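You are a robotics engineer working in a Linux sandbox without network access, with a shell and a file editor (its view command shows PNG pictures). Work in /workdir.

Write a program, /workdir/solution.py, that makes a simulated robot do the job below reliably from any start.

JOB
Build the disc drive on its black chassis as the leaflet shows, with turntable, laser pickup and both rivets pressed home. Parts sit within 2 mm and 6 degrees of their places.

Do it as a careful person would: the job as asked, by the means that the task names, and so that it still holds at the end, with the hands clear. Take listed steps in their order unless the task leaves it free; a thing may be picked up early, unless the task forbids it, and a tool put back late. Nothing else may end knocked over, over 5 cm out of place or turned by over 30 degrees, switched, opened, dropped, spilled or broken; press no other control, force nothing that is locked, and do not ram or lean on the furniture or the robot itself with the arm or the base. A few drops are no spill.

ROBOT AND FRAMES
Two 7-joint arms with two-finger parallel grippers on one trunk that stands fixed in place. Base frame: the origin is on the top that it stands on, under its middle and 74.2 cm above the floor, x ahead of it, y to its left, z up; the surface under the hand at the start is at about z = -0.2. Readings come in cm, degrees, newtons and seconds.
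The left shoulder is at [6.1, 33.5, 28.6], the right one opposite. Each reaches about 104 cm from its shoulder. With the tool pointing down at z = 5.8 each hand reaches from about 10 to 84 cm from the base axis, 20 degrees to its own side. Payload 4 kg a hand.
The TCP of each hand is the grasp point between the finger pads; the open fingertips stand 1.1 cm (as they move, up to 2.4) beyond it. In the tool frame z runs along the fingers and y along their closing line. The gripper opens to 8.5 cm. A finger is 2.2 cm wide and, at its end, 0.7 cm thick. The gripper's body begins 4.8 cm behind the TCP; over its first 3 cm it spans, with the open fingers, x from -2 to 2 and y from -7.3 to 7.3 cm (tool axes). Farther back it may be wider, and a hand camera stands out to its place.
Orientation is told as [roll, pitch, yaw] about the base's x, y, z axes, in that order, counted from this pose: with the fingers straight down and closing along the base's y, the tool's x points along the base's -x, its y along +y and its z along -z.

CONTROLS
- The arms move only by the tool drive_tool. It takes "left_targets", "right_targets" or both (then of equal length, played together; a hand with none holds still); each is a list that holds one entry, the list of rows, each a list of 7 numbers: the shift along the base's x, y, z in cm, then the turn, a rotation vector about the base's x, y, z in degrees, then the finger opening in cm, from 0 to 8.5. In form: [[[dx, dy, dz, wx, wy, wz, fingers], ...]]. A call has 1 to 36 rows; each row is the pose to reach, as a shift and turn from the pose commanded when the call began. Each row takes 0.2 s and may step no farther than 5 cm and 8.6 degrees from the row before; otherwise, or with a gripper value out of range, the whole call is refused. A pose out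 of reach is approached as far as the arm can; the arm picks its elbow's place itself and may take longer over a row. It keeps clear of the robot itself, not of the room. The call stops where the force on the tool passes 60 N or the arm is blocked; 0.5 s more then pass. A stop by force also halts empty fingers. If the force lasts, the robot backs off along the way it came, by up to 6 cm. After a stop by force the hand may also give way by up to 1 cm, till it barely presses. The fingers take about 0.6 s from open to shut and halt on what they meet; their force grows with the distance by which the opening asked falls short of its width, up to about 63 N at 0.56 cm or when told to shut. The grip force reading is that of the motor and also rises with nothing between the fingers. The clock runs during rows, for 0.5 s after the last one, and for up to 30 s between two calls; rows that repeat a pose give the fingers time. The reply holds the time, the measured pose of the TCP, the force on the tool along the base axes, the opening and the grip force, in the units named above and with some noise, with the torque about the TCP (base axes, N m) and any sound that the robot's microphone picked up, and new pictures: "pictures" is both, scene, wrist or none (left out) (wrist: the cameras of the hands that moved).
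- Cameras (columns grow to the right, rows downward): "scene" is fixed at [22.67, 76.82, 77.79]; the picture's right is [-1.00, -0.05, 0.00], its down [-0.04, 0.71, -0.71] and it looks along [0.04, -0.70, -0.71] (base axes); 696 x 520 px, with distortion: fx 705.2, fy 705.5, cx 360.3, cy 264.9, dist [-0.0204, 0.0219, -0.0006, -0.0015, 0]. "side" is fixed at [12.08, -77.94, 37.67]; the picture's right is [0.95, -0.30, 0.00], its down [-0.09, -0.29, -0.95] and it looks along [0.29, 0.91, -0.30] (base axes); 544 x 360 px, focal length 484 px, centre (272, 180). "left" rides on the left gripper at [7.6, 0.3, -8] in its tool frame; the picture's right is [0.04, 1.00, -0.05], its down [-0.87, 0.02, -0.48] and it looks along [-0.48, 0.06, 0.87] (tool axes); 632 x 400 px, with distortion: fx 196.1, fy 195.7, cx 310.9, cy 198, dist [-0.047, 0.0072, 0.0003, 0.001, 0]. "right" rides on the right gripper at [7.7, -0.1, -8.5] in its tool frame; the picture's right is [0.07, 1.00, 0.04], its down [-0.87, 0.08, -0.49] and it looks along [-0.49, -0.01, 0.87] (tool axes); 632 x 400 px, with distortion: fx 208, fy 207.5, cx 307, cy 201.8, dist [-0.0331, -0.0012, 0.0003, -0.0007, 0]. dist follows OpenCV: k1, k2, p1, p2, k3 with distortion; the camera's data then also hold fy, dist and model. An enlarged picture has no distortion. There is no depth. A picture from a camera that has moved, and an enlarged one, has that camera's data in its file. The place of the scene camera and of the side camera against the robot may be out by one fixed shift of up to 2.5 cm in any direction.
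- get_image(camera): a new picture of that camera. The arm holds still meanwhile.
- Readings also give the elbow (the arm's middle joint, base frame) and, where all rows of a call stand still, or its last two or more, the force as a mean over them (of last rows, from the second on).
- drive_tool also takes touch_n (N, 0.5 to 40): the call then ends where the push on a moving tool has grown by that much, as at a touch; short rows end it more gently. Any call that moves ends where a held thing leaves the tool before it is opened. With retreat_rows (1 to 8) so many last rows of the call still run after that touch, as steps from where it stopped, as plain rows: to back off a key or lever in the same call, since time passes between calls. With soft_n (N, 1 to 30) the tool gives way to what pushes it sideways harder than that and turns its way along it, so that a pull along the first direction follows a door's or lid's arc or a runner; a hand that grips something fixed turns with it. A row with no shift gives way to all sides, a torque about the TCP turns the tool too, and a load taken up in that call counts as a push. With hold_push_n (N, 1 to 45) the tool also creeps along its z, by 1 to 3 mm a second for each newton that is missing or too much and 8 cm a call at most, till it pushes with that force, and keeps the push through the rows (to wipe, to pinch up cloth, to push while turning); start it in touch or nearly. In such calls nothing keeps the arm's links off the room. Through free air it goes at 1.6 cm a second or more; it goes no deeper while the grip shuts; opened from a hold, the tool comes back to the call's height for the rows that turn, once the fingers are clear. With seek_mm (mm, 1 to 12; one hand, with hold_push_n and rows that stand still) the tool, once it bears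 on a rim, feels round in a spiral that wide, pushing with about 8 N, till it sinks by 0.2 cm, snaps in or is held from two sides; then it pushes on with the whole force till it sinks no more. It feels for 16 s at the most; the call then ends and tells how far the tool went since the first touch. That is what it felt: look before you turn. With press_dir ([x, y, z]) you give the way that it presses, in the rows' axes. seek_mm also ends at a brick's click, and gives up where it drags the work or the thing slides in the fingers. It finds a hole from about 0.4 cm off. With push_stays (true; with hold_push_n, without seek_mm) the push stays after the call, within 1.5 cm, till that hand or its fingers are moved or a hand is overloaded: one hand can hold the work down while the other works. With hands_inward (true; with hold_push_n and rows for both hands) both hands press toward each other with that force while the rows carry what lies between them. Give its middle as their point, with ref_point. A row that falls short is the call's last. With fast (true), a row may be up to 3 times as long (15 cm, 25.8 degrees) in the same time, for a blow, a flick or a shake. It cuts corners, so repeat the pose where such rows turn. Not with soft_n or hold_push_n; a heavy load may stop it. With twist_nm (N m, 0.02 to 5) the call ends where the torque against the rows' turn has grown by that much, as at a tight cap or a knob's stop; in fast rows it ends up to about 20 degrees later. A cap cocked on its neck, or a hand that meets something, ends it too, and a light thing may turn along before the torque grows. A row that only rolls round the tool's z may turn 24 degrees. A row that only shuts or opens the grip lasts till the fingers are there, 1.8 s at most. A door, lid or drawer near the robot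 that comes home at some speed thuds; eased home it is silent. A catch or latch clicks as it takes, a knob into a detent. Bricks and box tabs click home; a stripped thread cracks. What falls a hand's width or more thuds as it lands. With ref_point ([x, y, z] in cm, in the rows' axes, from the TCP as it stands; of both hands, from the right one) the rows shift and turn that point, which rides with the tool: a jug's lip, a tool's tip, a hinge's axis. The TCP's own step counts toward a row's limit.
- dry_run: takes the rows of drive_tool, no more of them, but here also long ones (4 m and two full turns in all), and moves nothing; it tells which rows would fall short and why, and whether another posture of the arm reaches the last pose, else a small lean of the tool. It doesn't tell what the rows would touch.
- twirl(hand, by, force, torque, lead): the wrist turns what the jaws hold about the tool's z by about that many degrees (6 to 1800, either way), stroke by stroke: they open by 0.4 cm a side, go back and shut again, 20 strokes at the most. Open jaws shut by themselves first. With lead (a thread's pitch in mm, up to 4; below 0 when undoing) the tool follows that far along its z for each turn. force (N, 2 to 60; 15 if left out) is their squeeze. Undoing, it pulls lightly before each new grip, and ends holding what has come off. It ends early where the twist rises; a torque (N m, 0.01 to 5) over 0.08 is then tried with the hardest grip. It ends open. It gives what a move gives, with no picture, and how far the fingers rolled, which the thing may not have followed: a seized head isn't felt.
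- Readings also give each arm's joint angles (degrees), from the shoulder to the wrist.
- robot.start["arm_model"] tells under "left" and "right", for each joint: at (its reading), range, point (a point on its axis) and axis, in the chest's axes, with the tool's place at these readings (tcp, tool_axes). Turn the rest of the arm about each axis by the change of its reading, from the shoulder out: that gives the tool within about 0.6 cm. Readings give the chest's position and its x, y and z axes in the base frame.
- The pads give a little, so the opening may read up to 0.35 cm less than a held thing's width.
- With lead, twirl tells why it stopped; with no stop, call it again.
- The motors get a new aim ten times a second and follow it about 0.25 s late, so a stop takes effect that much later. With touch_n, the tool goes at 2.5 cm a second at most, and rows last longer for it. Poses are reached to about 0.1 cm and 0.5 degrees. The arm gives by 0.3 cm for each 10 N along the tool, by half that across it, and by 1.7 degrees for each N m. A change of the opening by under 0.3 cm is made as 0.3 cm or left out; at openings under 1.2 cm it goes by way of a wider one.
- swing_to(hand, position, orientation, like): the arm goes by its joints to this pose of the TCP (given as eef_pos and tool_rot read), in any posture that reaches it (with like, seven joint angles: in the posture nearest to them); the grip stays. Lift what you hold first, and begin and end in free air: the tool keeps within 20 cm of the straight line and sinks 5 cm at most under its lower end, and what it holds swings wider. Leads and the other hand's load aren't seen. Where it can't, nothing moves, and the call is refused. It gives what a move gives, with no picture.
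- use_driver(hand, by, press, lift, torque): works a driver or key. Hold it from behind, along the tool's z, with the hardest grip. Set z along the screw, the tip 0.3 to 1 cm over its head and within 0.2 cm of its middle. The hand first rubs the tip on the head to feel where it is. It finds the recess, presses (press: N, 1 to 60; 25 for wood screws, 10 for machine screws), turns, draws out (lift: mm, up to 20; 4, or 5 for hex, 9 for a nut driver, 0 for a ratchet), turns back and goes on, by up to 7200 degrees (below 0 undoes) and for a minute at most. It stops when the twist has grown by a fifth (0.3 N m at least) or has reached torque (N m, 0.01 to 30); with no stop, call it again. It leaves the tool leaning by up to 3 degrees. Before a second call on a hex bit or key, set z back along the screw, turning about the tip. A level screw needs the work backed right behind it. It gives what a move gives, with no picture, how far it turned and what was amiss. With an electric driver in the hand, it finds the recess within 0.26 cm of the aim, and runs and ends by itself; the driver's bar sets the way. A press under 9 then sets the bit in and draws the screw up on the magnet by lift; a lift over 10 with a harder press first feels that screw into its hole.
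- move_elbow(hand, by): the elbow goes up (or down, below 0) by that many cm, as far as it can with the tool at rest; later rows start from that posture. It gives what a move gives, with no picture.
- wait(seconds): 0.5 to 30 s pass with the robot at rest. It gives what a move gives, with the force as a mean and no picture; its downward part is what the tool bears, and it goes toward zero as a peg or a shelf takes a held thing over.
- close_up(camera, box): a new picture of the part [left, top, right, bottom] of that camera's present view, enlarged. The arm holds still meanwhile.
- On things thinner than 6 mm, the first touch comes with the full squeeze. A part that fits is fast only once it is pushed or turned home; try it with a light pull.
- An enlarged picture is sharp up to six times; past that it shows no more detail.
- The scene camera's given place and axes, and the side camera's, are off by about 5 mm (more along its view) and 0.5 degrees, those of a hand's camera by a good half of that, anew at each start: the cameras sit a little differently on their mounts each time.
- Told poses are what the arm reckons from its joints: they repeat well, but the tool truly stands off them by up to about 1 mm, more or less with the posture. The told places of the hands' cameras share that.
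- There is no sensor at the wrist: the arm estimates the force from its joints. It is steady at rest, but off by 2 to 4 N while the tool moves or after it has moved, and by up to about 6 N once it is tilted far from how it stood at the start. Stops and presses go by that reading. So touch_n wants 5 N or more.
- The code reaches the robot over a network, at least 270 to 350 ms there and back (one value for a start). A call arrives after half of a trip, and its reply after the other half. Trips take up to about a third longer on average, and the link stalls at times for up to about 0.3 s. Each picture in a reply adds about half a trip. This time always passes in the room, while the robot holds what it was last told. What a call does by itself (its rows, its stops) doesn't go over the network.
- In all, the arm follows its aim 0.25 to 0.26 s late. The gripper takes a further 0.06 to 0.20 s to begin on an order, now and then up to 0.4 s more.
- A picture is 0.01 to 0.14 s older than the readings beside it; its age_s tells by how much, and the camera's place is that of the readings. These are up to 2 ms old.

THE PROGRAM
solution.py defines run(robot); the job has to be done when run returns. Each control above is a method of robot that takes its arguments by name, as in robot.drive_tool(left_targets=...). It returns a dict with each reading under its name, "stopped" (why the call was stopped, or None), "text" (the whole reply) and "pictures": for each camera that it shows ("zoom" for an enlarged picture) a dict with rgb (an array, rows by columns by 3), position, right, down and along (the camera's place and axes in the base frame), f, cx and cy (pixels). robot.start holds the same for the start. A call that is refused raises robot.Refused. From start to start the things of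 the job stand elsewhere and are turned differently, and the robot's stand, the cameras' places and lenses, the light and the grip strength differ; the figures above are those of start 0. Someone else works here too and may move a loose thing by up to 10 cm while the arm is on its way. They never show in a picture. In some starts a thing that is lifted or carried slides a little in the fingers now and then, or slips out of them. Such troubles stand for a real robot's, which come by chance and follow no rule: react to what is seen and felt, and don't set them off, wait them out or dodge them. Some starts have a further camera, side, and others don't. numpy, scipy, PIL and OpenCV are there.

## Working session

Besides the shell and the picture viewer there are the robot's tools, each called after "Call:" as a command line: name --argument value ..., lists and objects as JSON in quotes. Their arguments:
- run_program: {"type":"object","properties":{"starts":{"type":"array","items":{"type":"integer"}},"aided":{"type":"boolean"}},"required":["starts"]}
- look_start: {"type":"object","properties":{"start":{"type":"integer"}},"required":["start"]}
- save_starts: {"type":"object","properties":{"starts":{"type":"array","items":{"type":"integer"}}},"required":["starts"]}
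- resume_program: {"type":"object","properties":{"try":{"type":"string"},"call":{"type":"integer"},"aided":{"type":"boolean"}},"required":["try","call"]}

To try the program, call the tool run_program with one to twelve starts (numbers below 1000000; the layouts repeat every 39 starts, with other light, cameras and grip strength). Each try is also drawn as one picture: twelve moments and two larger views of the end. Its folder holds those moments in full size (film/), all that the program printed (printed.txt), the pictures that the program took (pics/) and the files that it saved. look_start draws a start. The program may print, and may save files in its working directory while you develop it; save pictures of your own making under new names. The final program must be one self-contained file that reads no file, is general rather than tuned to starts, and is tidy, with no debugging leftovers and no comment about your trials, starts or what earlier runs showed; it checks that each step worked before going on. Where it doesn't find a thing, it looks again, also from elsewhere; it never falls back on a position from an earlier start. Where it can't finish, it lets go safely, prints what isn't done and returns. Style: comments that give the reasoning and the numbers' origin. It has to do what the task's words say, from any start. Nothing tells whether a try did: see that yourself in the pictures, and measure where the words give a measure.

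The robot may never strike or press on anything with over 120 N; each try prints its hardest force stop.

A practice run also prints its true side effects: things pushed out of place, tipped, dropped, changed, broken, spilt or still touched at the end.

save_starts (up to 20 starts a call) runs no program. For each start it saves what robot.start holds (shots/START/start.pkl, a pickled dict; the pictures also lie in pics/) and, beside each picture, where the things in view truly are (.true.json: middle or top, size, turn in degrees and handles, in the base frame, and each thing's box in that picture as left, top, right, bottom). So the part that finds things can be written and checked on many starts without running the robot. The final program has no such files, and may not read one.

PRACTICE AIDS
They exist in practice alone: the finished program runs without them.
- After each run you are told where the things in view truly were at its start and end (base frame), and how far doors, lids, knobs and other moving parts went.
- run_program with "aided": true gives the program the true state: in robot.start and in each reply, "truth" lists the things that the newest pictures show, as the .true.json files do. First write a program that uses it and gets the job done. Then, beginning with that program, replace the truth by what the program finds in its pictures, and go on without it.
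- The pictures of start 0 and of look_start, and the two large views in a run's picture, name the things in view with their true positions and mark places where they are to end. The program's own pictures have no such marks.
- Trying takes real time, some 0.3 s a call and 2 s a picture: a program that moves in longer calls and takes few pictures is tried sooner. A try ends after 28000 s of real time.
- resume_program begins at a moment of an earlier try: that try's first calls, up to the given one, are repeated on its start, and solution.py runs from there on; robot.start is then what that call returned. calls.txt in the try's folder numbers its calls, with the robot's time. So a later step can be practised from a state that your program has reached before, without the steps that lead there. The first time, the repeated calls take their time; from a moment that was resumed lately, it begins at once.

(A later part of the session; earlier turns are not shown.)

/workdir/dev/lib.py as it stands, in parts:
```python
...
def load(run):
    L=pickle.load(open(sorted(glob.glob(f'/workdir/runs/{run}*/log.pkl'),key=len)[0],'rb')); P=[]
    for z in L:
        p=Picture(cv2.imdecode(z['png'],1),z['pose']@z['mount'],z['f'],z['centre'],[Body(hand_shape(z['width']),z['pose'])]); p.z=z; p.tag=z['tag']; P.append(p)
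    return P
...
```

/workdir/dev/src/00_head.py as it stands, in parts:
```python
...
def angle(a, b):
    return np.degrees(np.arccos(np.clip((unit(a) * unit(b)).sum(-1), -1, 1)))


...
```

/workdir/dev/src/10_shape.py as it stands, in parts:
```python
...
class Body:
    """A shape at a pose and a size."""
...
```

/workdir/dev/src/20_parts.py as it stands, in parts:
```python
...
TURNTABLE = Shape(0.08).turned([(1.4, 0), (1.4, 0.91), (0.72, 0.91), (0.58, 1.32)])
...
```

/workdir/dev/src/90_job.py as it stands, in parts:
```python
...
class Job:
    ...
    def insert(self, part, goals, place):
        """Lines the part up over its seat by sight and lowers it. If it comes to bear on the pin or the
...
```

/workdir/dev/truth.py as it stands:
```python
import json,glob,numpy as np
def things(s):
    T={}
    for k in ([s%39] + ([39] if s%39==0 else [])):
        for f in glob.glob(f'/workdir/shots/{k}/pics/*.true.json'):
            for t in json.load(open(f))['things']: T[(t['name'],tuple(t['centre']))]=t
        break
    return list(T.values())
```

```bash
cd /workdir && cat dev/src/30_vision.py dev/src/10_shape.py
```

```text
# ------------------------------------------------------------------------------------------------
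# Pictures, and fitting models to them
# ------------------------------------------------------------------------------------------------

FINE = 30       # pixels to the cm beyond which faint edges drown in the grain
COARSE = 7.5    # pixels to the cm at which a gear's teeth, 0.27 apart, merge into a round edge


class Picture:
    """A picture without distortion, with the camera's pose and the things that may block its view."""

    def __init__(self, rgb, camera, f, centre, blockers=(), valid=1):
        self.rgb, self.camera, self.f, self.centre = rgb, camera, f, np.array(centre, float)
        self.blockers = list(blockers)
        self.valid = np.pad(np.ones(np.subtract(rgb.shape[:2], 4), np.uint8), 2) * valid

    @property
    def eye(self):
        return self.camera[:3, 3]

    def project(self, points):
        p = (points - self.eye) @ self.camera[:3, :3]
        return self.f * p[..., :2] / np.maximum(p[..., 2:], 0.1) + self.centre

    def rays(self, pixels):
        p = (np.asarray(pixels, float) - self.centre) / self.f
        return p @ self.camera[:3, :2].T + self.camera[:3, 2]

    def on_plane(self, pixels, point, normal=Z):
        rays = self.rays(pixels)
        return self.eye + rays * np.asarray((point - self.eye) @ normal / (rays @ normal))[..., None]

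    def pixels_per_cm(self, point):
        return self.f / max((point - self.eye) @ self.camera[:3, 2], 1.0)

    def contains(self, pixels):
        column, row = np.clip(np.rint(pixels).astype(int), 0, np.array(self.valid.shape[::-1]) - 1).T
        return self.valid[row, column] > 0

    def colour(self, pixels):
        """The median colour of these pixels."""
        column, row = np.clip(np.rint(pixels).astype(int), 0, np.array(self.valid.shape[::-1]) - 1).T
        return np.median(self.rgb[row, column], 0)

    def facing(self, point, radius, per_cm, normal=None):
        """The surroundings of a point at per_cm pixels to the cm, as if the camera had been turned to
        look squarely at a plane with this normal, or else straight at the point."""
        normal = unit(self.eye - point) if normal is None else normal
        camera = moved(self.camera, turned=swing(self.camera[:3, 2], -normal))
        p, half = apply(inv(camera), point), int(radius * per_cm)
        f, centre = per_cm * p[2], half - per_cm * p[:2]
        warp = lens_matrix(f, centre) @ (inv(camera) @ self.camera)[:3, :3] @ inv(lens_matrix(self.f, self.centre))
        # Warping at a multiple of the size and averaging down keeps fine patterns from turning into noise.
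        k = int(np.ceil(self.pixels_per_cm(point) / per_cm - 0.2)) or 1
        size = np.array([2 * half + 1] * 2)
        rgb = cv2.warpPerspective(self.rgb, lens_matrix(k, [(k - 1) / 2] * 2) @ warp, k * size,
                                  flags=cv2.INTER_CUBIC, borderMode=cv2.BORDER_REPLICATE)
        valid = cv2.warpPerspective(self.valid, warp, size, flags=cv2.INTER_NEAREST)
        return Picture(cv2.resize(rgb, size, interpolation=cv2.INTER_AREA), camera, f, centre, self.blockers, valid)

    def tensor(self):
        """For each pixel the squared colour gradient, and its direction as a doubled angle.

        The doubled angle makes dark-to-light and light-to-dark edges alike: with glare a grey part
        can be either against its ground. The unit is the weakest gradient that counts as an edge.
        """
        image = cv2.GaussianBlur(16 * np.sqrt(self.rgb.astype(np.float32) + 10), (0, 0), 0.8)
        gx = cv2.Scharr(image, cv2.CV_32F, 1, 0, scale=1 / 32)
        gy = cv2.Scharr(image, cv2.CV_32F, 0, 1, scale=1 / 32)
        xx, yy, xy = (np.einsum('ijk,ijk->ij', a, b) * self.valid for a, b in ((gx, gx), (gy, gy), (gx, gy)))
        grain = np.percentile((xx + yy)[self.valid > 0][::7], 30) if self.valid.any() else 0
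        return np.dstack([xx + yy, xx - yy, 2 * xy]) / np.float32(2.0 + 5 * min(grain, 4.0))

    def overlap(self, a, b):
        """Whether the balls round two bodies overlap in the picture."""
        sights = a.middle - self.eye, b.middle - self.eye
        return norm(unit(sights[0]) - unit(sights[1])) < a.radius / norm(sights[0]) + b.radius / norm(sights[1])

    def inset(self, body, pixels):
        """How many pixels deep these pixels lie inside the body's silhouette, drawn 160 steps wide."""
        pieces = [self.project(body.world(corners)) for corners in body.shape.pieces]
        low = np.concatenate(pieces).min(0)
        k = 160 / (np.concatenate(pieces) - low).max()
        mask = np.zeros((166, 166), np.uint8)
        for corners in pieces:
            cv2.fillConvexPoly(mask, cv2.convexHull(np.rint((corners - low) * k + 3).astype(np.int32)), 1)
        column, row = np.clip(np.rint((pixels - low) * k + 3), 0, 165).astype(int).T
        return (cv2.distanceTransform(mask, cv2.DIST_L2, 3)[row, column] - 2.5) / k

    def outline(self, body):
        """The body's edges as this picture should show them: points, their pixels and normals, and
        which of them lie on the silhouette. Edges too close together to be told apart count once."""
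        eye = body.local(self.eye)
        points, tangents = body.shape.edges(eye)
        per_cm = self.pixels_per_cm(body.middle)
        if body.shape.toothed and per_cm > 1.3 * COARSE:    # only the hub has smooth edges
            hub = norm(points[:, :2]) < body.shape.cones[-1, 2] + 0.01
            points, tangents = points[hub], tangents[hub]
        world = body.world(points)
        pixels = self.project(world)
        inset = self.inset(body, pixels)
        keep = np.flatnonzero(self.contains(pixels) & ((inset <= 0) | (inset > 2)))
        keep = keep[~body.shape.hides(points[keep], eye)]
        for other in self.blockers:
            if self.overlap(body, other):
                keep = keep[~other.hides(world[keep], self.eye, grow=-0.08)]
        keep = keep[np.argsort(inset[keep])]
        cells = pixels[keep] // max(body.shape.spacing * per_cm, 1.5)
        keep = keep[np.unique(cells @ (1, 9999), return_index=True)[1]]
        along = unit(self.project(world[keep] + 0.01 * tangents[keep] @ body.pose[:3, :3].T) - pixels[keep])
        return world[keep], pixels[keep], np.c_[-along[:, 1], along[:, 0]], inset[keep] <= 0

    def edges_across(self, pixels, normals, reach):
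        """Edges met along each normal: their offsets in pixels and their strengths from 0 to 1."""
        steps = np.arange(-reach - 1, reach + 2, dtype=np.float32)
        where = (pixels[:, None] + steps[:, None] * normals[:, None]).astype(np.float32)
        t = cv2.remap(self.tensor, where, None, cv2.INTER_CUBIC)
        cos2, sin2 = doubled(normals).T
        aligned = t[..., 1] * cos2[:, None] + t[..., 2] * sin2[:, None]
        slope = np.sqrt(np.maximum(t[..., 0] + aligned, 0))
        a, b, c = slope[:, :-2], slope[:, 1:-1], slope[:, 2:]
        strength = np.clip(aligned / (abs(t[..., 0]) + 1), 0, 1)[:, 1:-1] ** 2 * ((b > a) & (b >= c))
        return steps[1:-1] + np.clip((c - a) / (2 * np.maximum(2 * b - a - c, 1e-6)), -0.5, 0.5), strength


def lens_matrix(f, centre):
    return np.array([[f, 0, centre[0]], [0, f, centre[1]], [0, 0, 1.0]])


def doubled(normals):
    return np.c_[normals[:, 0] ** 2 - normals[:, 1] ** 2, 2 * normals[:, 0] * normals[:, 1]]


def stakes(outer):
    """What an edge point loses if it isn't seen; it wins 1 if it is. Inner edges often don't show."""
    return np.where(outer, 1.2, 0.3)


def slide(picture, body, reach, normal=Z):
    """Slides a body by up to reach in a plane, to where its edges score best: (score, body)."""
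    _, pixels, normals, outer = picture.outline(body)
    if len(pixels) < 12:
        return -np.inf, body
    r = int(reach * picture.pixels_per_cm(body.middle)) + 1
    pixels = np.rint(pixels).astype(int)
    low, high = pixels.min(0), pixels.max(0) + 1
    template = np.zeros((*(high - low)[::-1], 2), np.float32)
    template[pixels[:, 1] - low[1], pixels[:, 0] - low[0]] = doubled(normals) * (1 + stakes(outer))[:, None]
    t = cv2.copyMakeBorder(picture.tensor, r, r, r, r, cv2.BORDER_CONSTANT)[low[1]:high[1] + 2 * r, low[0]:high[0] + 2 * r]
    _, best, _, where = cv2.minMaxLoc(cv2.matchTemplate(t[..., 1:] / (t[..., :1] + 4), template, cv2.TM_CCORR))
    middle = body.middle
    to = picture.on_plane(picture.project(middle) + where - r, middle, normal)
    # A rough pose misses many edges by a pixel or two, so it stakes only half.
    return best - stakes(outer).sum() / 2, body.at(moved(body.pose, to - middle))


class Fit:
    """A body laid over pictures. match is the share of its edges that they show, rim the share of its
    silhouette; score also grows with how much of the pictures it explains."""

    def __init__(self, body, shown=np.zeros(0), outer=np.zeros(0, bool)):
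        self.body = body
        self.match = shown.sum() / max(len(shown), 1)
        self.rim = shown[outer].sum() / max(outer.sum(), 1)
        self.score = (shown - (1 - shown) * stakes(outer)).sum()


def fit(pictures, body, freedom, reach=0.25, expected=None, axes=np.eye(3)):
    """Refines a body's pose till its edges lie on those of the pictures.

    freedom gives the standard deviations of the shift and turn from the expected pose, along axes.
    Each edge point looks for its edge within a distance that shrinks from reach to about a pixel.
    """
    expected = body.pose if expected is None else expected
    root = np.kron(np.eye(2), axes) / np.asarray(freedom, float)
    prior = root @ root.T
    if body.shape.toothed:
        pictures = pictures + [picture.facing(body.middle, body.radius + 2, COARSE) for picture in pictures]
    for reaches in ((reach, 0.7 * reach, 0.5 * reach), (0.35 * reach, 0.25 * reach, 0.18 * reach), (0.12 * reach, 0, 0)):
        views, outers = [], []
        for picture in pictures:
            world, pixels, normals, outer = picture.outline(body)
            if len(world) < 12:
                continue
            outers.append(outer)
            per_cm = picture.pixels_per_cm(body.middle)
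            # How far each edge point moves along its normal, in pixels, per cm and per degree.
            depth = (world - picture.eye) @ picture.camera[:3, 2]
            lean = ((pixels - picture.centre) * normals).sum(1)
            slope = np.c_[picture.f * normals, -lean] @ picture.camera[:3, :3].T / depth[:, None]
            jacobian = np.c_[slope, np.radians(np.cross(world - body.pose[:3, 3], slope))]
            views.append((per_cm, jacobian, *picture.edges_across(pixels, normals, int(2 * reaches[0] * per_cm) + 3)))
        if not views:
            return Fit(body)
        step, drift = np.zeros(6), change(expected, body.pose)
        for r in reaches:
            information, pull, shown = np.zeros((6, 6)), np.zeros(6), []
            for per_cm, jacobian, offsets, strength in views:
                width = max(r * per_cm, 0.015 * per_cm, 1.0)
                weights = strength * np.exp(-0.5 * ((offsets - (jacobian @ step)[:, None]) / width) ** 2)
                best = (np.arange(len(weights)), weights.argmax(1))
                shown.append(weights[best])
                # Neighbouring points share their errors, so a picture counts as 40 readings at most.
                w = weights[best] * min(1.0, 40 / len(weights)) / (0.5 * width) ** 2
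                information += (jacobian.T * w) @ jacobian
                pull += (jacobian.T * w) @ offsets[best]
            step = np.linalg.solve(information + prior, pull - prior @ drift)
        body = body.at(moved(body.pose, step[:3], step[3:]))
    return Fit(body, np.concatenate(shown), np.concatenate(outers))


def passes_for(rgb, colour):
    hue, saturation, _ = colorsys.rgb_to_hsv(*rgb)
    middle, stray, palest, deepest = COLOURS[colour]
    return abs(wrap(360 * hue - middle)) <= stray and palest <= saturation <= deepest


def spots(picture, radius):
    """Patches of about this radius (in pixels) that differ from what lies round them.

    The contrast is the second weakest of twelve directions, so edges and cables don't count, while
    a rivet's head does in spite of its shank.
    """
    image = cv2.GaussianBlur(np.sqrt(picture.rgb.astype(np.float32) + 10), (0, 0), radius / 3)
    steps = np.array([image - cv2.warpAffine(image, np.c_[np.eye(2), way], image.shape[1::-1],
                                             borderMode=cv2.BORDER_REPLICATE) for way in 1.7 * radius * circle(12)])
    contrast = np.sort((steps * unit(steps.mean(0))).sum(3), 0)[1]
    peaks = (contrast > 1.0) & (contrast == cv2.dilate(contrast, np.ones((2 * int(radius) + 1,) * 2, np.uint8)))
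    return list(np.argwhere(peaks)[:, ::-1])


def attitudes(shape, any_way):
    """Turns that cover the ways a shape may lie, closely enough for fit() to take over.
    Unless any_way is set, a flat part is taken to lie face up, or tilted over an edge at most."""
    if shape.round:
        rings = [(0, 1), (25, 6), (55, 10), (90, 18), (120, 12), (155, 6), (180, 1)]
        rings = rings[:4 if shape.twofold else 7 if any_way or shape is RIVET else 2]
        return [turn(360 * i / n * Z) @ turn(tilt * Y) for tilt, n in rings for i in range(n)]
    small = shape.radius < 3
    faces = [0 * X, 180 * X] + [90 * X, -90 * X, 90 * Y, -90 * Y] * small
    return [turn(yaw * Z) @ turn(face) for face in faces[:None if any_way else 1]
            for yaw in range(0, 180 if shape.twofold else 360, 15 if small else 5)]


def best_of(fits):
    return max(fits, key=lambda found: found.score)


def refit(picture, expected, freedom, rises, axes=np.eye(3)):
    """The best Fit of a body near its expected pose, looked for at each of these heights above it."""
    rough = [fit([picture], expected.at(moved(expected.pose, rise * Z)), freedom, reach, expected.pose, axes).body
             for rise in rises for reach in (0.2, 0.45)]
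    return best_of(fit([picture], body, freedom, 0.12, expected.pose, axes) for body in rough)


def home_in(pictures, body, freedom):
    return fit(pictures, fit(pictures, body, freedom, 0.4).body, freedom, 0.2)


def triangulate(first, second, body, freedom):
    """The Fit to two pictures of a body whose distance the first left in doubt. Told poses are out by
    up to 0.1 cm, so the second camera is shifted till the two lines of sight meet."""
    sight = unit(body.middle - first.eye)
    seen = best_of(home_in([second], body.at(moved(body.pose, farther * sight)), freedom) for farther in (0, -0.9, 0.9)).body
    other = unit(seen.middle - second.eye)
    across = unit(np.cross(sight, other))
    farther, nearer, gap = np.linalg.lstsq(np.c_[sight, other, across], seen.middle - body.middle, rcond=0.02)[0]
    second.camera = moved(second.camera, -np.clip(gap, -0.25, 0.25) * across)
    return best_of(fit([first, second], guess.at(moved(guess.pose, body.middle + farther * sight - guess.middle)), freedom, 0.2)
                   for guess in (body, seen))


def recognise(picture, shape, size, foot, reach, any_way=False):
    """The best Fit of a shape that lies within reach of foot, a point on the ground."""
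    span = size * shape.radius
    view = picture.facing(foot, reach + span + 1, np.clip(19 / span, 6, 14), Z)
    tries = []
    for attitude in attitudes(shape, any_way):
        body = Body(shape, attitude, size)
        middle = picture.on_plane(picture.project(foot), foot + (body.middle[2] - body.lowest) * Z)
        tries.append(slide(view, body.at(moved(attitude, middle - body.middle)), reach))
    tries.sort(key=lambda entry: -entry[0])
    freedom = (1, 1, 0.35, 15, 15, 15) if span < 4 else (1, 1, 0.3, 3, 3, 5)
    best = best_of(fit([picture], body, freedom, 0.3) for _, body in tries[:6 if any_way else 3])
    return fit([picture], best.body, freedom, 0.15)


def locate(picture, guess, reach, per_cm, normal=Z):
    """Fits a body whose turn is about known, but whose place may be off by reach in any direction."""
    view = picture.facing(guess.middle, guess.radius + reach, per_cm, normal)
    sight = unit(picture.eye - guess.middle)
    tries = sorted((slide(view, guess.at(moved(guess.pose, nearer * sight)), reach, normal)
                    for nearer in np.linspace(-reach, reach, 9)), key=lambda entry: -entry[0])
    best = best_of(fit([picture], body, (1, 1, 1, 0.3, 0.3, 1), 2.2 / per_cm) for _, body in tries[:2])
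    return fit([picture], best.body, (1, 1, 1, 1, 1, 1), 1.1 / per_cm)


# ------------------------------------------------------------------------------------------------
# Solid models
# ------------------------------------------------------------------------------------------------

class Shape:
    """A rigid thing made of upright boxes and turned pieces, with points along its edges."""

    def __init__(self, spacing, toothed=False, twofold=False):
        self.spacing = spacing
        self.toothed = toothed
        self.twofold = twofold              # looks the same after half a turn (a round shape: end over end)
        self.boxes = np.zeros((0, 6))       # lower corner, upper corner
        self.cones = np.zeros((0, 6))       # x, y, lower radius, upper radius, lower z, upper z
        self.points = np.zeros((0, 3))
        self.tangents = np.zeros((0, 3))

    def line(self, a, b):
        points, tangents = self._along(np.array(a, float), np.array(b, float))
        self.points, self.tangents = np.r_[self.points, points], np.r_[self.tangents, tangents]
        return self

    def _along(self, a, b):
        """Long edges get fewer points to the cm, lest they outvote the small features that pin a pose down."""
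        n = max(1, int(min(norm(b - a), np.sqrt(2 * norm(b - a))) / self.spacing))
        return a + np.outer((np.arange(n) + 0.5) / n, b - a), np.tile(unit(b - a), (n, 1))

    def ring(self, r, z, at=(0, 0)):
        a = np.linspace(0, 2 * np.pi, max(12, int(2 * np.pi * r / self.spacing)), endpoint=False)
        self.points = np.r_[self.points, np.c_[at[0] + r * np.cos(a), at[1] + r * np.sin(a), z + 0 * a]]
        self.tangents = np.r_[self.tangents, np.c_[-np.sin(a), np.cos(a), 0 * a]]
        return self

    def rectangle(self, xs, ys, z):
        for x in xs:
            self.line((x, ys[0], z), (x, ys[1], z))
        for y in ys:
            self.line((xs[0], y, z), (xs[1], y, z))
        return self

    def box(self, xs, ys, zs, edges=True):
        self.boxes = np.r_[self.boxes, [[min(xs), min(ys), min(zs), max(xs), max(ys), max(zs)]]]
        if edges:
            for z in zs:
                self.rectangle(xs, ys, z)
            for x, y in itertools.product(xs, ys):
                self.line((x, y, zs[0]), (x, y, zs[1]))
        return self

    def turned(self, profile, at=(0, 0)):
        """A round piece, from its outline as (radius, z) pairs from the bottom up."""
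        for (r0, z0), (r1, z1) in zip(profile, profile[1:]):
            if z1 > z0:
                self.cones = np.r_[self.cones, [[*at, r0, r1, z0, z1]]]
        for r, z in profile:
            self.ring(r, z, at)
        return self

    def edges(self, eye):
        """Points and tangents of all edges, with the flanks of the round pieces as seen from eye."""
        points, tangents = [self.points], [self.tangents]
        for x, y, r0, r1, z0, z1 in self.cones:
            far = np.hypot(eye[0] - x, eye[1] - y)
            cosine = (r0 + (r1 - r0) * (eye[2] - z0) / (z1 - z0)) / max(far, 1e-6)
            if abs(cosine) < 1 and z1 - z0 > 0.15:
                for a in np.arctan2(eye[1] - y, eye[0] - x) + np.array([-1, 1]) * np.arccos(cosine):
                    out = np.array([np.cos(a), np.sin(a), 0])
                    p, t = self._along((x, y, z0) + r0 * out, (x, y, z1) + r1 * out)
                    points.append(p)
                    tangents.append(t)
        return np.concatenate(points), np.concatenate(tangents)

    def hides(self, points, eye, grow=-0.02):
        """Which points the solid hides from eye. It is shrunk a little, so that its own edges show."""
        p = points[:, None]
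        d = eye - p
        d = np.where(abs(d) < 1e-9, 1e-9, d)
        a, b = (self.boxes[:, :3] - grow - p) / d, (self.boxes[:, 3:] + grow - p) / d
        enter, leave = np.minimum(a, b).max(2), np.maximum(a, b).min(2)
        hidden = (np.maximum(enter, 0) < np.minimum(leave, 1)).any(1)

        c = self.cones
        off = p[..., :2] - c[:, :2]
        dd, od = (d[..., :2] ** 2).sum(2), (off * d[..., :2]).sum(2)
        root = np.sqrt(np.maximum(od ** 2 - dd * ((off ** 2).sum(2) - (c[:, 2:4].min(1) + grow) ** 2), 0))
        a, b = (c[:, 4] - grow - p[..., 2]) / d[..., 2], (c[:, 5] + grow - p[..., 2]) / d[..., 2]
        enter = np.maximum((-od - root) / dd, np.minimum(a, b))
        leave = np.minimum((-od + root) / dd, np.maximum(a, b))
        return hidden | (np.maximum(enter, 0) < np.minimum(leave, 1)).any(1)

    def distance(self, points):
        """The signed distance of points from the solid."""
        p, b, c = points.T.copy()[:, None], self.boxes.T[..., None], self.cones.T[..., None]
        best = np.full(len(points), np.inf)
        for out in (np.maximum(b[:3] - p, p - b[3:]),
                    np.array([np.hypot(*(p[:2] - c[:2])) - c[2:4].max(0), np.maximum(c[4] - p[2], p[2] - c[5])])):
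            each = np.sqrt((np.maximum(out, 0) ** 2).sum(0)) + np.minimum(out.max(0), 0)
            best = np.minimum(best, each.min(0, initial=np.inf))
        return best

    @property
    def round(self):
        return not len(self.boxes)

    def pieces(self):
        """The corners of each convex piece."""
        return ([np.array(list(itertools.product(*zip(box[:3], box[3:])))) for box in self.boxes]
                + [np.c_[(x, y) + np.r_[r0 * circle(32), r1 * circle(32)], np.repeat((z0, z1), 32)]
                   for x, y, r0, r1, z0, z1 in self.cones])

    def bounds(self):
        corners = np.concatenate(self.pieces)
        return corners.min(0), corners.max(0)

    def radius(self):
        return float(norm(self.points - np.mean(self.bounds, 0)).max() + self.spacing)


class Body:
    """A shape at a pose and a size."""

    def __init__(self, shape, pose, size=1.0):
        self.shape, self.pose, self.size = shape, pose, size

    def at(self, pose):
        return Body(self.shape, pose, self.size)

    def scaled(self, factor, eye):
        """A larger or smaller body that looks just the same from eye."""
        return Body(self.shape, moved(self.pose, (factor - 1) * (self.pose[:3, 3] - eye)), self.size * factor)

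    def world(self, points):
        return apply(self.pose, np.asarray(points, float) * self.size)

    def local(self, points):
        return (points - self.pose[:3, 3]) @ self.pose[:3, :3] / self.size

    def middle(self):
        return self.world(np.mean(self.shape.bounds, 0))

    @property
    def radius(self):
        return self.size * self.shape.radius

    @property
    def axis(self):
        return self.pose[:3, 2]

    @property
    def lowest(self):
        return self.world(self.shape.points)[:, 2].min()

    def hides(self, points, eye, grow=-0.02):
        return self.shape.hides(self.local(points), self.local(eye), grow)

    def distance(self, points, far=np.inf):
        """Signed distances; points more than far outside the bounds get a quick lower limit."""
        p = self.local(points)
        low, high = self.shape.bounds
        out = functools.reduce(np.maximum, np.maximum(low - p, p - high).T) * self.size
        near = out < far
        if near.any():
            out[near] = self.shape.distance(p[near]) * self.size
        return out
```

```bash
cd /workdir && ls runs | tail -14; dev/seg 018_start108 'turntable 0' 'turntable 3' 200 | head -30; echo; dev/lg 018_start108 | grep -a 'scan.*turntable' | cut -c1-300; cat dev/pics.py; cat dev/crop.py
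```

```text
016_start88
017_start102
018_start101
018_start107
018_start108
018_start79
018_start80
018_start81
018_start87
018_start89
018_start90
018_start91
018_start97
018_start98
== turntable 0
i(0.77 0.91 137.39) i(0.58 0.36 72.64) TROUBLE the turntable isn't where it was #270
== turntable 1
scan [33.87 -26.97 0.68] (7 True) 2s [('turntable' [33.9 -27.1 0.5])]
i(0.77 0.91 135.98) i(0.6 0.4 90.62) TROUBLE the turntable isn't where it was #276
== turntable 2
scan [45.22 -22.48 0.68] (14 False) 4s [('turntable' [34 -27.1 0.5]) ('clamp bridge' [27.4 -15.5 1.4])]
scan [24.33 -24.59 0.68] (14 False) 3s [('laser pickup' [19.5 -18.7 0.6])]
scan [22.51 -6.69 0.68] (14 False) 2s [('disc clamper' [25.4 -4.5 1.7]) ('rear rivet' [22.7 0.2 1.5])]
scan [43.41 -4.57 0.68] (14 False) 2s []
scan [41.59 13.34 0.68] (14 False) 3s []
scan [20.7 11.22 0.68] (14 False) 2s [('front rivet' [21.1 15.6 1.5])]
i(0.78 0.93 142.64) i(0.58 0.37 69.97) TROUBLE the turntable isn't where it was #293

scan [24.33 -24.59 0.68] (14 False) 5s [('turntable' [34.1 -27.1 0.6])]
scan [33.87 -26.97 0.68] (7 True) 2s [('turntable' [33.9 -27.1 0.5])]
scan [45.22 -22.48 0.68] (14 False) 4s [('turntable' [34 -27.1 0.5]) ('clamp bridge' [27.4 -15.5 1.4])]
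scan [33.82 -27.07 0.68] (7 True) 2s [('turntable' [33.9 -27.1 0.5])]
scan [33.81 -27.07 0.68] (7 True) 2s [('turntable' [33.9 -27.1 0.5])]
scan [45.22 -22.48 0.68] (14 False) 5s [('turntable' [34 -27.1 0.5]) ('clamp bridge' [27.4 -15.4 1.3])]
scan [33.84 -27.07 0.68] (7 True) 2s [('turntable' [33.9 -27.2 0.5])]
exec(open('dev/lib.py').read())
# pics.py RUN cols scale sel...   sel = index | a-b | tag substring
run,cols,k=sys.argv[1],int(sys.argv[2]),float(sys.argv[3]); P=load(run); ims=[]
for sel in sys.argv[4:]:
    if sel[0].isdigit(): a=list(map(int,sel.split('-'))); I=range(a[0],min(a[-1]+1,len(P)))
    elif sel[0]=='#': a=list(map(int,sel[1:].split('-'))); I=[i for i,p in enumerate(P) if a[0]<=p.z['n']<=a[-1]]
    else: I=[i for i,p in enumerate(P) if sel in p.tag]
    for i in I:
        p=P[i]; im=cv2.resize(np.ascontiguousarray(p.rgb[...,::-1]),None,fx=k,fy=k,interpolation=cv2.INTER_AREA)
        for px in p.z.get('px',[]):
            for u in np.rint((px.astype(float)+.5)*k-.5).astype(int): im[u[1]:u[1]+1,u[0]:u[0]+1]=(255,0,255)
        cv2.putText(im,'%d #%d %s'%(i,p.z['n'],p.tag),(2,11),0,0.4,(0,255,255),1); ims.append(im)
sheet(ims,cols)
exec(open('dev/lib.py').read())
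# crop.py cols scale margin RUN:call[,call] ...  crops round the shown outline, raw beside drawn
cols,k,m=int(sys.argv[1]),float(sys.argv[2]),int(sys.argv[3]); ims=[]
for a in sys.argv[4:]:
    run,calls=a.split(':'); P=load(run)
    for c in calls.split(','):
        for p in [p for p in P if p.z['n']==int(c)]:
            im=cv2.resize(np.ascontiguousarray((255*(p.rgb[...,::-1]/255)**0.7).astype(np.uint8)),None,fx=k,fy=k,interpolation=cv2.INTER_CUBIC)
            px=[np.rint((q.astype(float)+.5)*k-.5).astype(int) for q in p.z.get('px',[]) if len(q)]
            for q in px:
                for u in q: im[u[1]:u[1]+1,u[0]:u[0]+1]=(0,255,0)
            if px:
                q=np.concatenate(px); lo=np.maximum(q.min(0)-m,0); hi=q.max(0)+m; im=im[lo[1]:hi[1],lo[0]:hi[0]].copy()
            cv2.putText(im,run[-2:]+' #'+c,(2,11),0,0.4,(0,255,255),1); ims.append(im)
sheet(ims,cols)
```

```bash
cd /workdir && cat dev/lib.py; python3 dev/pics.py 018_start108 2 0.9 '#266-270'; dev/lg 018_start108 | grep -a '#26[5-9]\|#270' | cut -c1-200
```

```text
# dev loader: everything from src + helpers
import glob,pickle,sys,os,time,json
for _f in sorted(glob.glob('/workdir/dev/src/*.py')): exec(compile(open(_f).read(),_f,'exec'))
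np.set_printoptions(precision=2,suppress=True,linewidth=170)
sys.path.insert(0,'/workdir/dev')
from truth import things
def cam_of(z):
    T=np.eye(4); U,_,V=np.linalg.svd(np.c_[z['right'],z['down'],z['along']]); T[:3,:3]=U@V; T[:3,3]=z['position']; return T
def pic_of(z): return Picture(z['rgb'],cam_of(z),z['f'],(z['cx']-0.5,z['cy']-0.5))
def draw(p,bodies,k=1,label='',crop=None):
    im=cv2.resize(np.ascontiguousarray(p.rgb[...,::-1]),None,fx=k,fy=k,interpolation=cv2.INTER_CUBIC); allp=[]
    for i,b in enumerate(bodies):
        px=p.outline(b)[1]; px=(px+.5)*k-.5; allp.append(px)
        for u in np.rint(px).astype(int): im[u[1],u[0]]=[(255,0,255),(0,0,255),(255,255,0),(0,255,255)][i%4]
    if crop is not None and len(allp) and len(allp[0]):
        a=np.concatenate(allp); lo=np.maximum(a.min(0)-crop,0).astype(int); hi=(a.max(0)+crop).astype(int); im=im[lo[1]:hi[1],lo[0]:hi[0]].copy()
    cv2.putText(im,label,(2,11),0,0.4,(255,0,255),1); return im
def sheet(ims,cols,name='/workdir/view/m.png'):
    h=max(i.shape[0] for i in ims); w=max(i.shape[1] for i in ims)
    ims=[np.pad(i,((0,h-i.shape[0]),(0,w-i.shape[1]),(0,0))) for i in ims]
    while len(ims)%cols: ims.append(np.zeros_like(ims[0]))
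    cv2.imwrite(name,np.vstack([np.hstack(ims[i:i+cols]) for i in range(0,len(ims),cols)]))
def tri(ps,us):
    A=np.zeros((3,3));b=np.zeros(3)
    for p,u in zip(ps,us):
        d=unit(p.rays(u)); M=np.eye(3)-np.outer(d,d); A+=M; b+=M@p.eye
    return np.linalg.solve(A,b)
if os.path.exists('/workdir/view/m.png'): os.remove('/workdir/view/m.png')
def load(run):
    L=pickle.load(open(sorted(glob.glob(f'/workdir/runs/{run}*/log.pkl'),key=len)[0],'rb')); P=[]
    for z in L:
        p=Picture(cv2.imdecode(z['png'],1),z['pose']@z['mount'],z['f'],z['centre'],[Body(hand_shape(z['width']),z['pose'])]); p.z=z; p.tag=z['tag']; P.append(p)
    return P
RUNS=sorted(os.path.basename(os.path.dirname(f)) for f in glob.glob('/workdir/runs/00[89]*/log.pkl'))
def start_of(run): return int(run.split('start')[1])
def true_chassis(s):
    t=[t for t in things(s) if t['name']=='drive chassis'][0]
    return Body(CHASSIS,shift([*t['centre'][:2],t['foot_top_z'][0]])@turn(t['yaw']*Z),t['size'][0]/22.4)
def calibrated(r):
    c=pickle.load(open('/workdir/dev/cal.pkl','rb'))[r]; P=load(r); ch=Body(CHASSIS,c['pose'],c['size'])
    for p in P: p.camera=p.z['pose']@c[p.z['side']]
    W={}
    for p in P:
        if p.tag=='cal':
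            u=p.project(ch.world([(x,y,1.1) for x in range(1,7) for y in range(-2,3)])).astype(int); c=np.median(p.rgb[u[:,1],u[:,0]],0); W.setdefault(p.z['side'],[]).append(c/c.mean())
    for p in P: w=np.mean(W[p.z['side']],0); p.rgb=np.clip(p.rgb*w.max()/w,0,255).astype(np.uint8)
    return P,ch
  #265 498/625s r drive 3  [34.78 0.15 8.93] [-0.1 0.4 95.8] F [-0.3 0 0.2] w 6.48 0.2 q [63 34 20 105 -16 42 -117]  
  #267 501/628s r drive 6  [34.34 -22 13.3] [-0.1 -0.1 90.1] F [-0.1 0.7 0.5] w 8.48 0.1 q [43 16 27 127 -11 38 -97]  
  #269 503/630s r drive 3  [34.16 -17.42 9.63] [-0.2 22.1 89.7] F [0.5 -0.3 2] w 8.48 0.1 q [68 34 34 116 -1 47 -126]  
  #270 505/631s r move_ 1 {'by': 2.4427426433152846} [34.14 -17.42 9.65] [-0.2 22 89.7] F [-0.4 -1.4 0] w 8.48 0 q [59 32 21 116 7 48 -135]  
```

View /workdir/view/m.png

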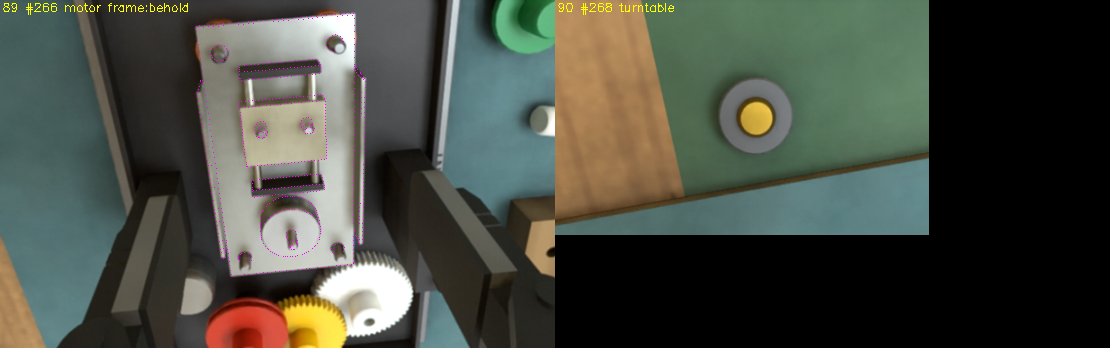

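```bash
cd /workdir && python3 dev/pics.py 018_start108 2 1.6 '#268-271' '#275-277'; cat > /tmp/t.py <<'E'
exec(open('dev/lib.py').read())
P=load('018_start108')
for p in P:
    if 268<=p.z['n']<=278: print(p.z['n'],p.tag,p.eye,[(Body(TURNTABLE,*b).middle,angle(b[0][:3,2],Z),b[1]) for b in p.z.get('bodies',[])])
print([t for t in things(108) if 'turnt' in t['name']])
E
python3 /tmp/t.py; dev/lg 018_start108 | grep -a 'lay_out\|calibration' | cut -c1-400; cat runs/018_start108/printed.txt | tail -5
```

```text
268 turntable [ 35.07 -29.78  20.9 ] []
271 turntable:inspect [ 34.81 -21.84  19.65] [(array([ 33.9 , -27.05,   0.62]), np.float64(5.695592125780481), np.float64(0.9592596215005262))]
273 turntable [ 34.8  -21.84  19.65] []
275 turntable [ 34.93 -29.83  20.85] []
277 turntable:inspect [ 34.92 -21.9   19.68] [(array([ 33.89, -27.05,   0.58]), np.float64(5.669249681623021), np.float64(0.9592596215005262))]
[{'name': 'disc turntable', 'centre': [33.9, -27.0, 0.5], 'size': [2.7, 2.7, 1.2], 'yaw': -175.0, 'tilt': 0, 'foot_top_z': [-0.1, 1.1], 'box': [50, 118, 67, 133]}]
lay_out [34.29 3.44 0.6] -84.22 0.97 [0 0 0 0 0 0] [1 1 1]
calibration [0.11 0.53 0.38 -0.91 -0.06 -0.01 0.36 -0.6 0.36 1.24 0.13 -0.27 -0.05 -1.02 0.11 -1.76 0.63 -0.5 -0.42 1.12 -0.93 1.04 -0.85 0.83 -0.26 0.26 -0.37 -0.17 -0.1 -1.17 0.2 1.61 0.87 0.37 0.29] [-0.41 0.07 0.56 0.3 0.13 0.1]
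lay_out [34.48 3.53 0.74] -84.27 0.96 [-0.26 -0.4 0.51 -0.18 0.29 0.03] [1 1.12 1.09]
calibration [0.07 -0.19 0.26 -1.56 0.36 0.38 0.81 0.78 0.39 0.57 -0.07 -0.37 -0.3 -0.33 -0.9 0.29 -0.54 0.04 -0.54 -0.21 0.18 1.01 0.01 -0.05 -1.22 -0.29 0.02 0.52 -0.22 -0.45 0.35 -0.12 0.83 0.15 -0.5] [-0.16 0.12 -0.04 0.29 0.05 -0.17]
lay_out [34.54 3.58 0.68] -84.21 0.96 [-0.11 -0.15 -0.09 0.04 0.3 -0.17] [1.01 1.08 1]
Trying again: the turntable isn't where it was.
Trying again: the turntable isn't where it was.
Trying again: the turntable isn't where it was.
Stopped: the turntable couldn't be fitted.
Not done: turntable, laser pickup, clamp bridge, disc clamper, rear rivet, front rivet.
```

View /workdir/view/m.png

```text
The path /workdir/view/m.png does not exist. Please provide a valid path.
```

```bash
cd /workdir && python3 dev/crop.py 2 3 60 018_start108:271,277
```

```text
(no output)
```

View /workdir/view/m.png

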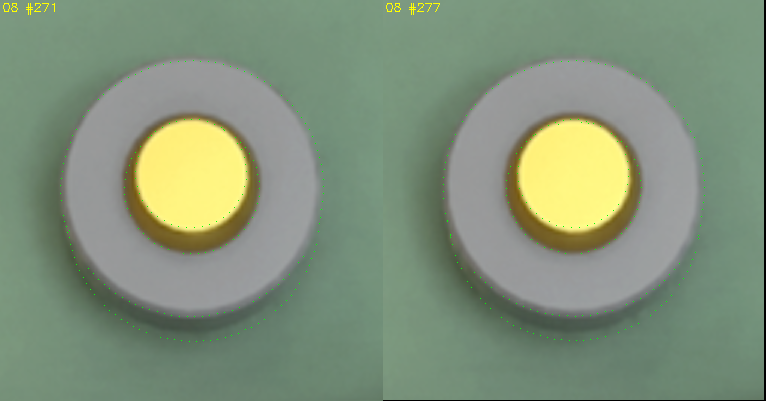

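```bash
cd /workdir && dev/seg 018_start79 'laser pickup 0' 'clamp' 210 | head -44; python3 -c "
import sys; sys.path.insert(0,'dev')
from truth import things
print([t for t in things(79) if 'pickup' in t['name']])"; dev/lg 018_start79 | grep -a 'lay_out' | tail -1
```

```text
== laser pickup 0
i(0.72 0.83 153.35) i(0.63 0.57 209.57) lies [15.07 -38.35 -0.24] 0 -0.0
plan True 16.1 left 30 29.96 0.24 #257
before grip 0.6 0.52 82.9 [-0.02 0 0 0.05 -0.04 0]
  #269 l [15.7 -37.59 3.25] [-0.2 -29.9 -126.4] F [0.1 1.9 0.4] w 3.85 0.1  
gripped 2.83 2.44 0.0
gripped 2.83 2.15 0.0
TROUBLE the fingers missed the laser pickup #273
== laser pickup 1
i(0.71 0.82 146.11) i(0.65 0.54 231.79) lies [15.06 -38.37 -0.24] 0 -0.0
plan True 16.86 left 30 29.96 0.24 #283
before grip 0.59 0.5 84.08 [-0.01 0.06 0 0.06 -0.04 -0.23]
  #296 l [15.72 -37.58 3.57] [0.2 -29.8 -126.4] F [0.2 1.5 0.4] w 3.85 0.1  
gripped 2.83 2.44 0.1
gripped 2.83 2.11 0.0
TROUBLE the fingers missed the laser pickup #300
== laser pickup 2
scan [43.75 17.23 -0.06] (14 False) 6s [('rear rivet' [37.2 16.6 0.9])]
scan [22.8 18.74 -0.06] (14 False) 2s []
scan [21.51 0.78 -0.06] (14 False) 3s [('disc clamper' [18.9 6.2 0.5])]
scan [42.46 -0.73 -0.06] (14 False) 2s []
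scan [41.16 -18.68 -0.06] (14 False) 4s []
scan [20.22 -17.17 -0.06] (14 False) 4s [('clamp bridge' [22.7 -27.4 0.6]) ('front rivet' [16.2 -20.5 -0.1])]
scan [18.93 -35.12 -0.06] (14 False) 4s [('laser pickup' [15 -38.3 -0.1])]
i(0.72 0.81 146.0) i(0.65 0.55 225.29) lies [15.08 -38.36 -0.24] 0 -0.0
plan True 20.9 left 30 29.96 0.24 #325
before grip 0.58 0.48 75.77 [-0.04 0.06 0 0.02 -0.02 -0.1]
  #338 l [15.69 -37.65 3.9] [0 -30 -125.9] F [1.1 2.4 1] w 3.85 0.1  
gripped 2.83 2.44 0.0
gripped 2.83 2.11 0.1
TROUBLE the fingers missed the laser pickup #342
== laser pickup 3
i(0.71 0.8 139.58) i(0.71 0.67 310.56) lies [15.07 -38.37 -0.24] 0 -0.0
plan True 19.19 left 30 29.96 0.24 #352
before grip 0.58 0.48 74.25 [-0.05 0.04 0 0.03 -0.03 -0.22]
  #361 l [15.41 -37.86 1.79] [0.1 -30 -126.4] F [1 1.9 -0.6] w 3.37 0  
gripped 2.83 2.85 20.6
h(0.6 [0.09 0.01 0 0.07-0.04) h(0.69 [0.02 -0.08 -0.07 0.8-0.43) h(0.6 [0 0 0 00) h(0.62 [0 0 -0.01 -0.010) h(0.68 [0.01 0.08 -0.07 -0.93-0.13)   #371 l [33.56 -13.87 6.51] [0.2 -30 85.6] F [0.4 -0.5 3.1] w 2.8
down [0.06 -0.07 0.47 -0.15 0.07 0.02] entry 0.57 lift 0.24
h(0.61 [0 0 0 -0.010) h(0.62 [0 0 -0.01 -0.010) h(0.68 [0.01 0.08 -0.06 -0.92-0.12)   #377 l [33.51 -13.86 6.24] [0.2 -30 85.6] F [1 -3.1 0] w 2.85 20.3  
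down [0.01 -0.08 0.2 -0.14 0.05 0.04] entry 0.57 lift 0.24
behold 0.62 0.62 107.8 [-0.01 0 0.04 -1.32 -0.6 -0.86] #379
  #385 l [33.55 -13.27 7.02] [-0.1 -0.3 86] F [0.8 0.1 0.5] w 1.41 0.1 TOUCH 
touched [0.02 -0.03 0.21 0.38 -0.17 0.1]
[{'name': 'laser pickup', 'centre': [15.1, -38.4, -0.2], 'size': [2.3, 2.8, 1.3], 'yaw': 54.0, 'tilt': 0, 'foot_top_z': [-0.9, 0.4]}]
lay_out [33.83 -9.13 -0.06] -94.12 0.94 [0.16 -0.11 -0.39 -0.14 -0.03 -0.07] [1.06 1.08 1]
```

```bash
cd /workdir && dev/lg 018_start79 | grep -a '#26[2-9] \|#27[0-5] \|#35[6-9] \|#36[01] ' | cut -c1-220; grep -a '^26[89]\|^ *26[89]' runs/018_start79/calls.txt | cut -c1-600
```

```text
  #262 479/608s l drive 32  [15.7 -37.69 4.03] [-0.2 -29.8 -126.3] F [-0.1 0.9 0.3] w 3.85 0 q [74 59 6 67 -45 43 -95]  
  #264 480/609s l drive 1  [15.66 -37.6 4.11] [-0.1 -29.9 -126.3] F [-0.2 0.6 0.5] w 3.85 0 q [74 59 4 68 -43 42 -95]  
  #265 482/609s l drive 1  [15.66 -37.61 4.11] [-0.2 -29.9 -126.3] F [-0.2 0.7 0.4] w 3.85 0 q [74 59 4 68 -43 42 -95]  
  #266 483/610s l drive 1  [15.66 -37.6 4.11] [-0.2 -29.9 -126.3] F [-0.2 0.7 0.4] w 3.85 0 q [74 59 4 68 -43 42 -95]  
  #267 484/611s l drive 1  [15.66 -37.61 4.11] [-0.1 -29.9 -126.3] F [-0.2 0.7 0.4] w 3.85 0.1 q [74 59 4 68 -43 42 -95]  
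  #268 485/611s l drive 1  [15.66 -37.61 4.11] [-0.1 -29.9 -126.3] F [-0.2 0.6 0.5] w 3.85 0 q [74 59 4 68 -43 42 -95]  
  #269 488/614s l drive 8 {'touch_n': 7} [15.7 -37.59 3.25] [-0.2 -29.9 -126.4] F [0.1 1.9 0.4] w 3.85 0.1 q [57 64 -31 67 5 35 -125]  
  #270 490/614s l drive 1  [15.7 -37.6 3.26] [-0.2 -29.9 -126.4] F [0.1 1.8 0.5] w 2.44 0 q [57 64 -31 67 5 35 -125]  
  #271 491/615s l drive 1  [15.7 -37.6 3.26] [-0.2 -29.9 -126.4] F [0.1 1.8 0.4] w 3.85 0.1 q [57 64 -31 67 5 35 -125]  
  #272 492/616s l drive 1  [15.7 -37.6 3.25] [-0.2 -29.9 -126.4] F [0 1.8 0.5] w 2.15 0 q [57 64 -31 67 5 35 -125]  
  #273 494/617s l drive 1  [15.7 -37.6 3.25] [-0.2 -29.9 -126.4] F [0.1 1.8 0.5] w 3.85 0.1 q [57 64 -31 67 5 35 -125]  
  #274 495/617s l drive 1  [15.7 -37.6 3.25] [-0.2 -29.9 -126.4] F [0.1 1.8 0.5] w 4.37 0.2 q [57 64 -31 67 5 35 -125]  
  #275 496/618s l drive 3  [15.67 -37.7 3.88] [-0.1 -29.9 -126.4] F [0.8 1.7 -0.7] w 4.37 0.1 q [58 64 -31 66 4 35 -125]  
  #356 690/761s r drive 7  [38.5 -65.54 36] [0 -0.2 135] F [-0.2 -0.5 -0.5] w 8.51 0.1 q [-43 20 2 71 0 88 1]  
  #357 698/766s l drive 32  [15.61 -37.74 4.22] [-0.1 -29.7 -126.3] F [0.4 1.8 0.1] w 3.37 0 q [65 60 -14 67 -19 37 -110]  
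  #359 700/768s l drive 1  [15.52 -37.83 4.05] [-0.1 -29.7 -126.4] F [0.4 2.3 0.8] w 3.37 0.1 q [65 60 -14 67 -19 37 -110]  
  #360 702/769s l drive 1  [15.36 -37.85 4] [-0.1 -29.7 -126.3] F [-0.8 1.4 -0.2] w 3.37 0 q [65 60 -14 67 -19 37 -110]  
  #361 704/770s l drive 8 {'touch_n': 7} [15.41 -37.86 1.79] [0.1 -30 -126.4] F [1 1.9 -0.6] w 3.37 0 q [65 62 -14 67 -20 34 -108]  
268 484.6 s drive_tool
269 488.4 s drive_tool
```

```bash
cd /workdir && dev/seg 018_start91 'laser pickup 0' 'clamp' 260 | head -34
```

```text
== laser pickup 0
i(0.77 0.83 185.95) i(0.68 0.65 268.33) lies [17.79 -37.83 0.41] 0 0.0
plan True 11.61 left 30 29.98 0.0 #263
before grip 0.68 0.62 104.29 [-0.07 -0.1 0 -0.01 0.01 -0.35]
  #270 l [17.86 -37.57 2.64] [0 -30 -114] F [-0.5 -1.3 -0.5] w 3.24 0  
gripped 2.26 2.23 17.1
h(0.62 [-0.11 -0.18 0 -0.050.06) h(0.66 [-0.1 -0.13 0.03 -0.280.69) h(0.63 [0 0 0 00) h(0.63 [0 0 0 00) h(0.67 [-0.19 0 0.07 0.080.47)   #280 l [33.45 -12.6 7.33] [-0.2 -29.7 -0.2] F [-0.5 -1.2 1.7] w 2.23 20.4 TOUCH 
down [0.03 -0.06 0.38 -0.23 0.22 -0.2] entry 0.57 lift 0.0
h(0.6 [0 0 0 00) h(0.6 [0 0 0 00) h(0.65 [-0.15 0 0.05 0.25-0.93)   #289 l [33.35 -12.62 7.33] [0.1 -29.9 -0.3] F [0.1 -0.7 1.5] w 2.23 20.9 TOUCH 
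down [-0.06 -0.06 0.38 -0.02 0.04 -0.17] entry 0.57 lift 0.0
h(0.62 [0 0 0 00) h(0.63 [0 0 0 00) h(0.67 [-0.21 0 0.08 0.090.33)   #298 l [33.35 -12.59 7.31] [0.1 -29.9 -0.3] F [0.4 0.3 -0.1] w 2.23 20.2 TOUCH 
down [-0.06 -0.06 0.37 -0.03 0.05 -0.2] entry 0.57 lift 0.0
  #299 l PUSH [33.74 -12.66 6.89] [0.6 -29.4 -0.3] F [-1 -0.4 0.1] w 2.23 20.7 stopped in row 2 (left hand): it sank and bears again or is held from two sides; the commanded pose is now the measured one {'the left tool went since the first touch': [0.36 -0.06 
sought [0.33 -0.13 -0.05 0.41 0.55 0.04]
h(0.58 [0 0 0 00.01) h(0.58 [0 0 0.01 00.01) h(0.63 [-0.16 -0.01 0.08 -0.330.91) TROUBLE the laser pickup doesn't go in #301
  #304 l [39.09 -27.26 3.47] [-0.2 -30 -0.2] F [0.4 0.2 -0.2] w 2.23 20.9  
== laser pickup 1
i(0.78 0.89 175.48) i(0.58 0.47 128.88) lies [39.34 -27.29 1.26] 0 0.85
plan True 7.74 left 0 0.09 0.0 #311
before grip 0.81 0.85 196.03 [0.02 0.06 0 -0.01 -0.01 -0.03]
  #316 l [39.35 -27.21 3.15] [0.1 0.1 -0.1] F [-1.2 0 1.1] w 3.29 0.1  
gripped 2.26 2.23 17.5
h(0.7 [0.04 0.01 0 0-0.02) h(0.7 [0.05 0.01 0.01 0-0.4) h(0.72 [0 0 0 00) h(0.72 [0 0 0 00) h(0.73 [0 0 0.03 -0.1-0.66)   #324 l [33.86 -12.52 6.62] [0.1 0.2 0.5] F [-0.7 -0.4 0.6] w 2.23 16.9  
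down [0.01 0 0.01 -0.01 0.14 0.02] entry 0.57 lift 0.0
behold 0.75 0.79 165.44 [0 0.01 -0.04 -1.85 -0.57 -0.13] #326
  #331 l [33.89 -12.57 7.84] [-0.1 -0.2 90.2] F [0.3 0.3 1.7] w 1.39 0.1 TOUCH 
touched [-0.02 -0.04 0.31 0.1 -0.02 -0.15]
  #332 l PUSH [33.93 -12.6 7.8] [-0.3 0.3 90.1] F [-0.7 1.1 11.8] w 1.39 0  
  #333 l PUSH [33.91 -12.52 7.67] [-0.5 0.8 90.1] F [-0.1 1.2 22.2] w 1.39 0.7  {'heard': 'snap'}
pressed [0 0.01 0.14 -0.9 -0.43 -0.24] 22
behold 0.81 0.92 233.24 [-0.01 0 -0.09 -0.19 -0.77 -0.24] #335
```

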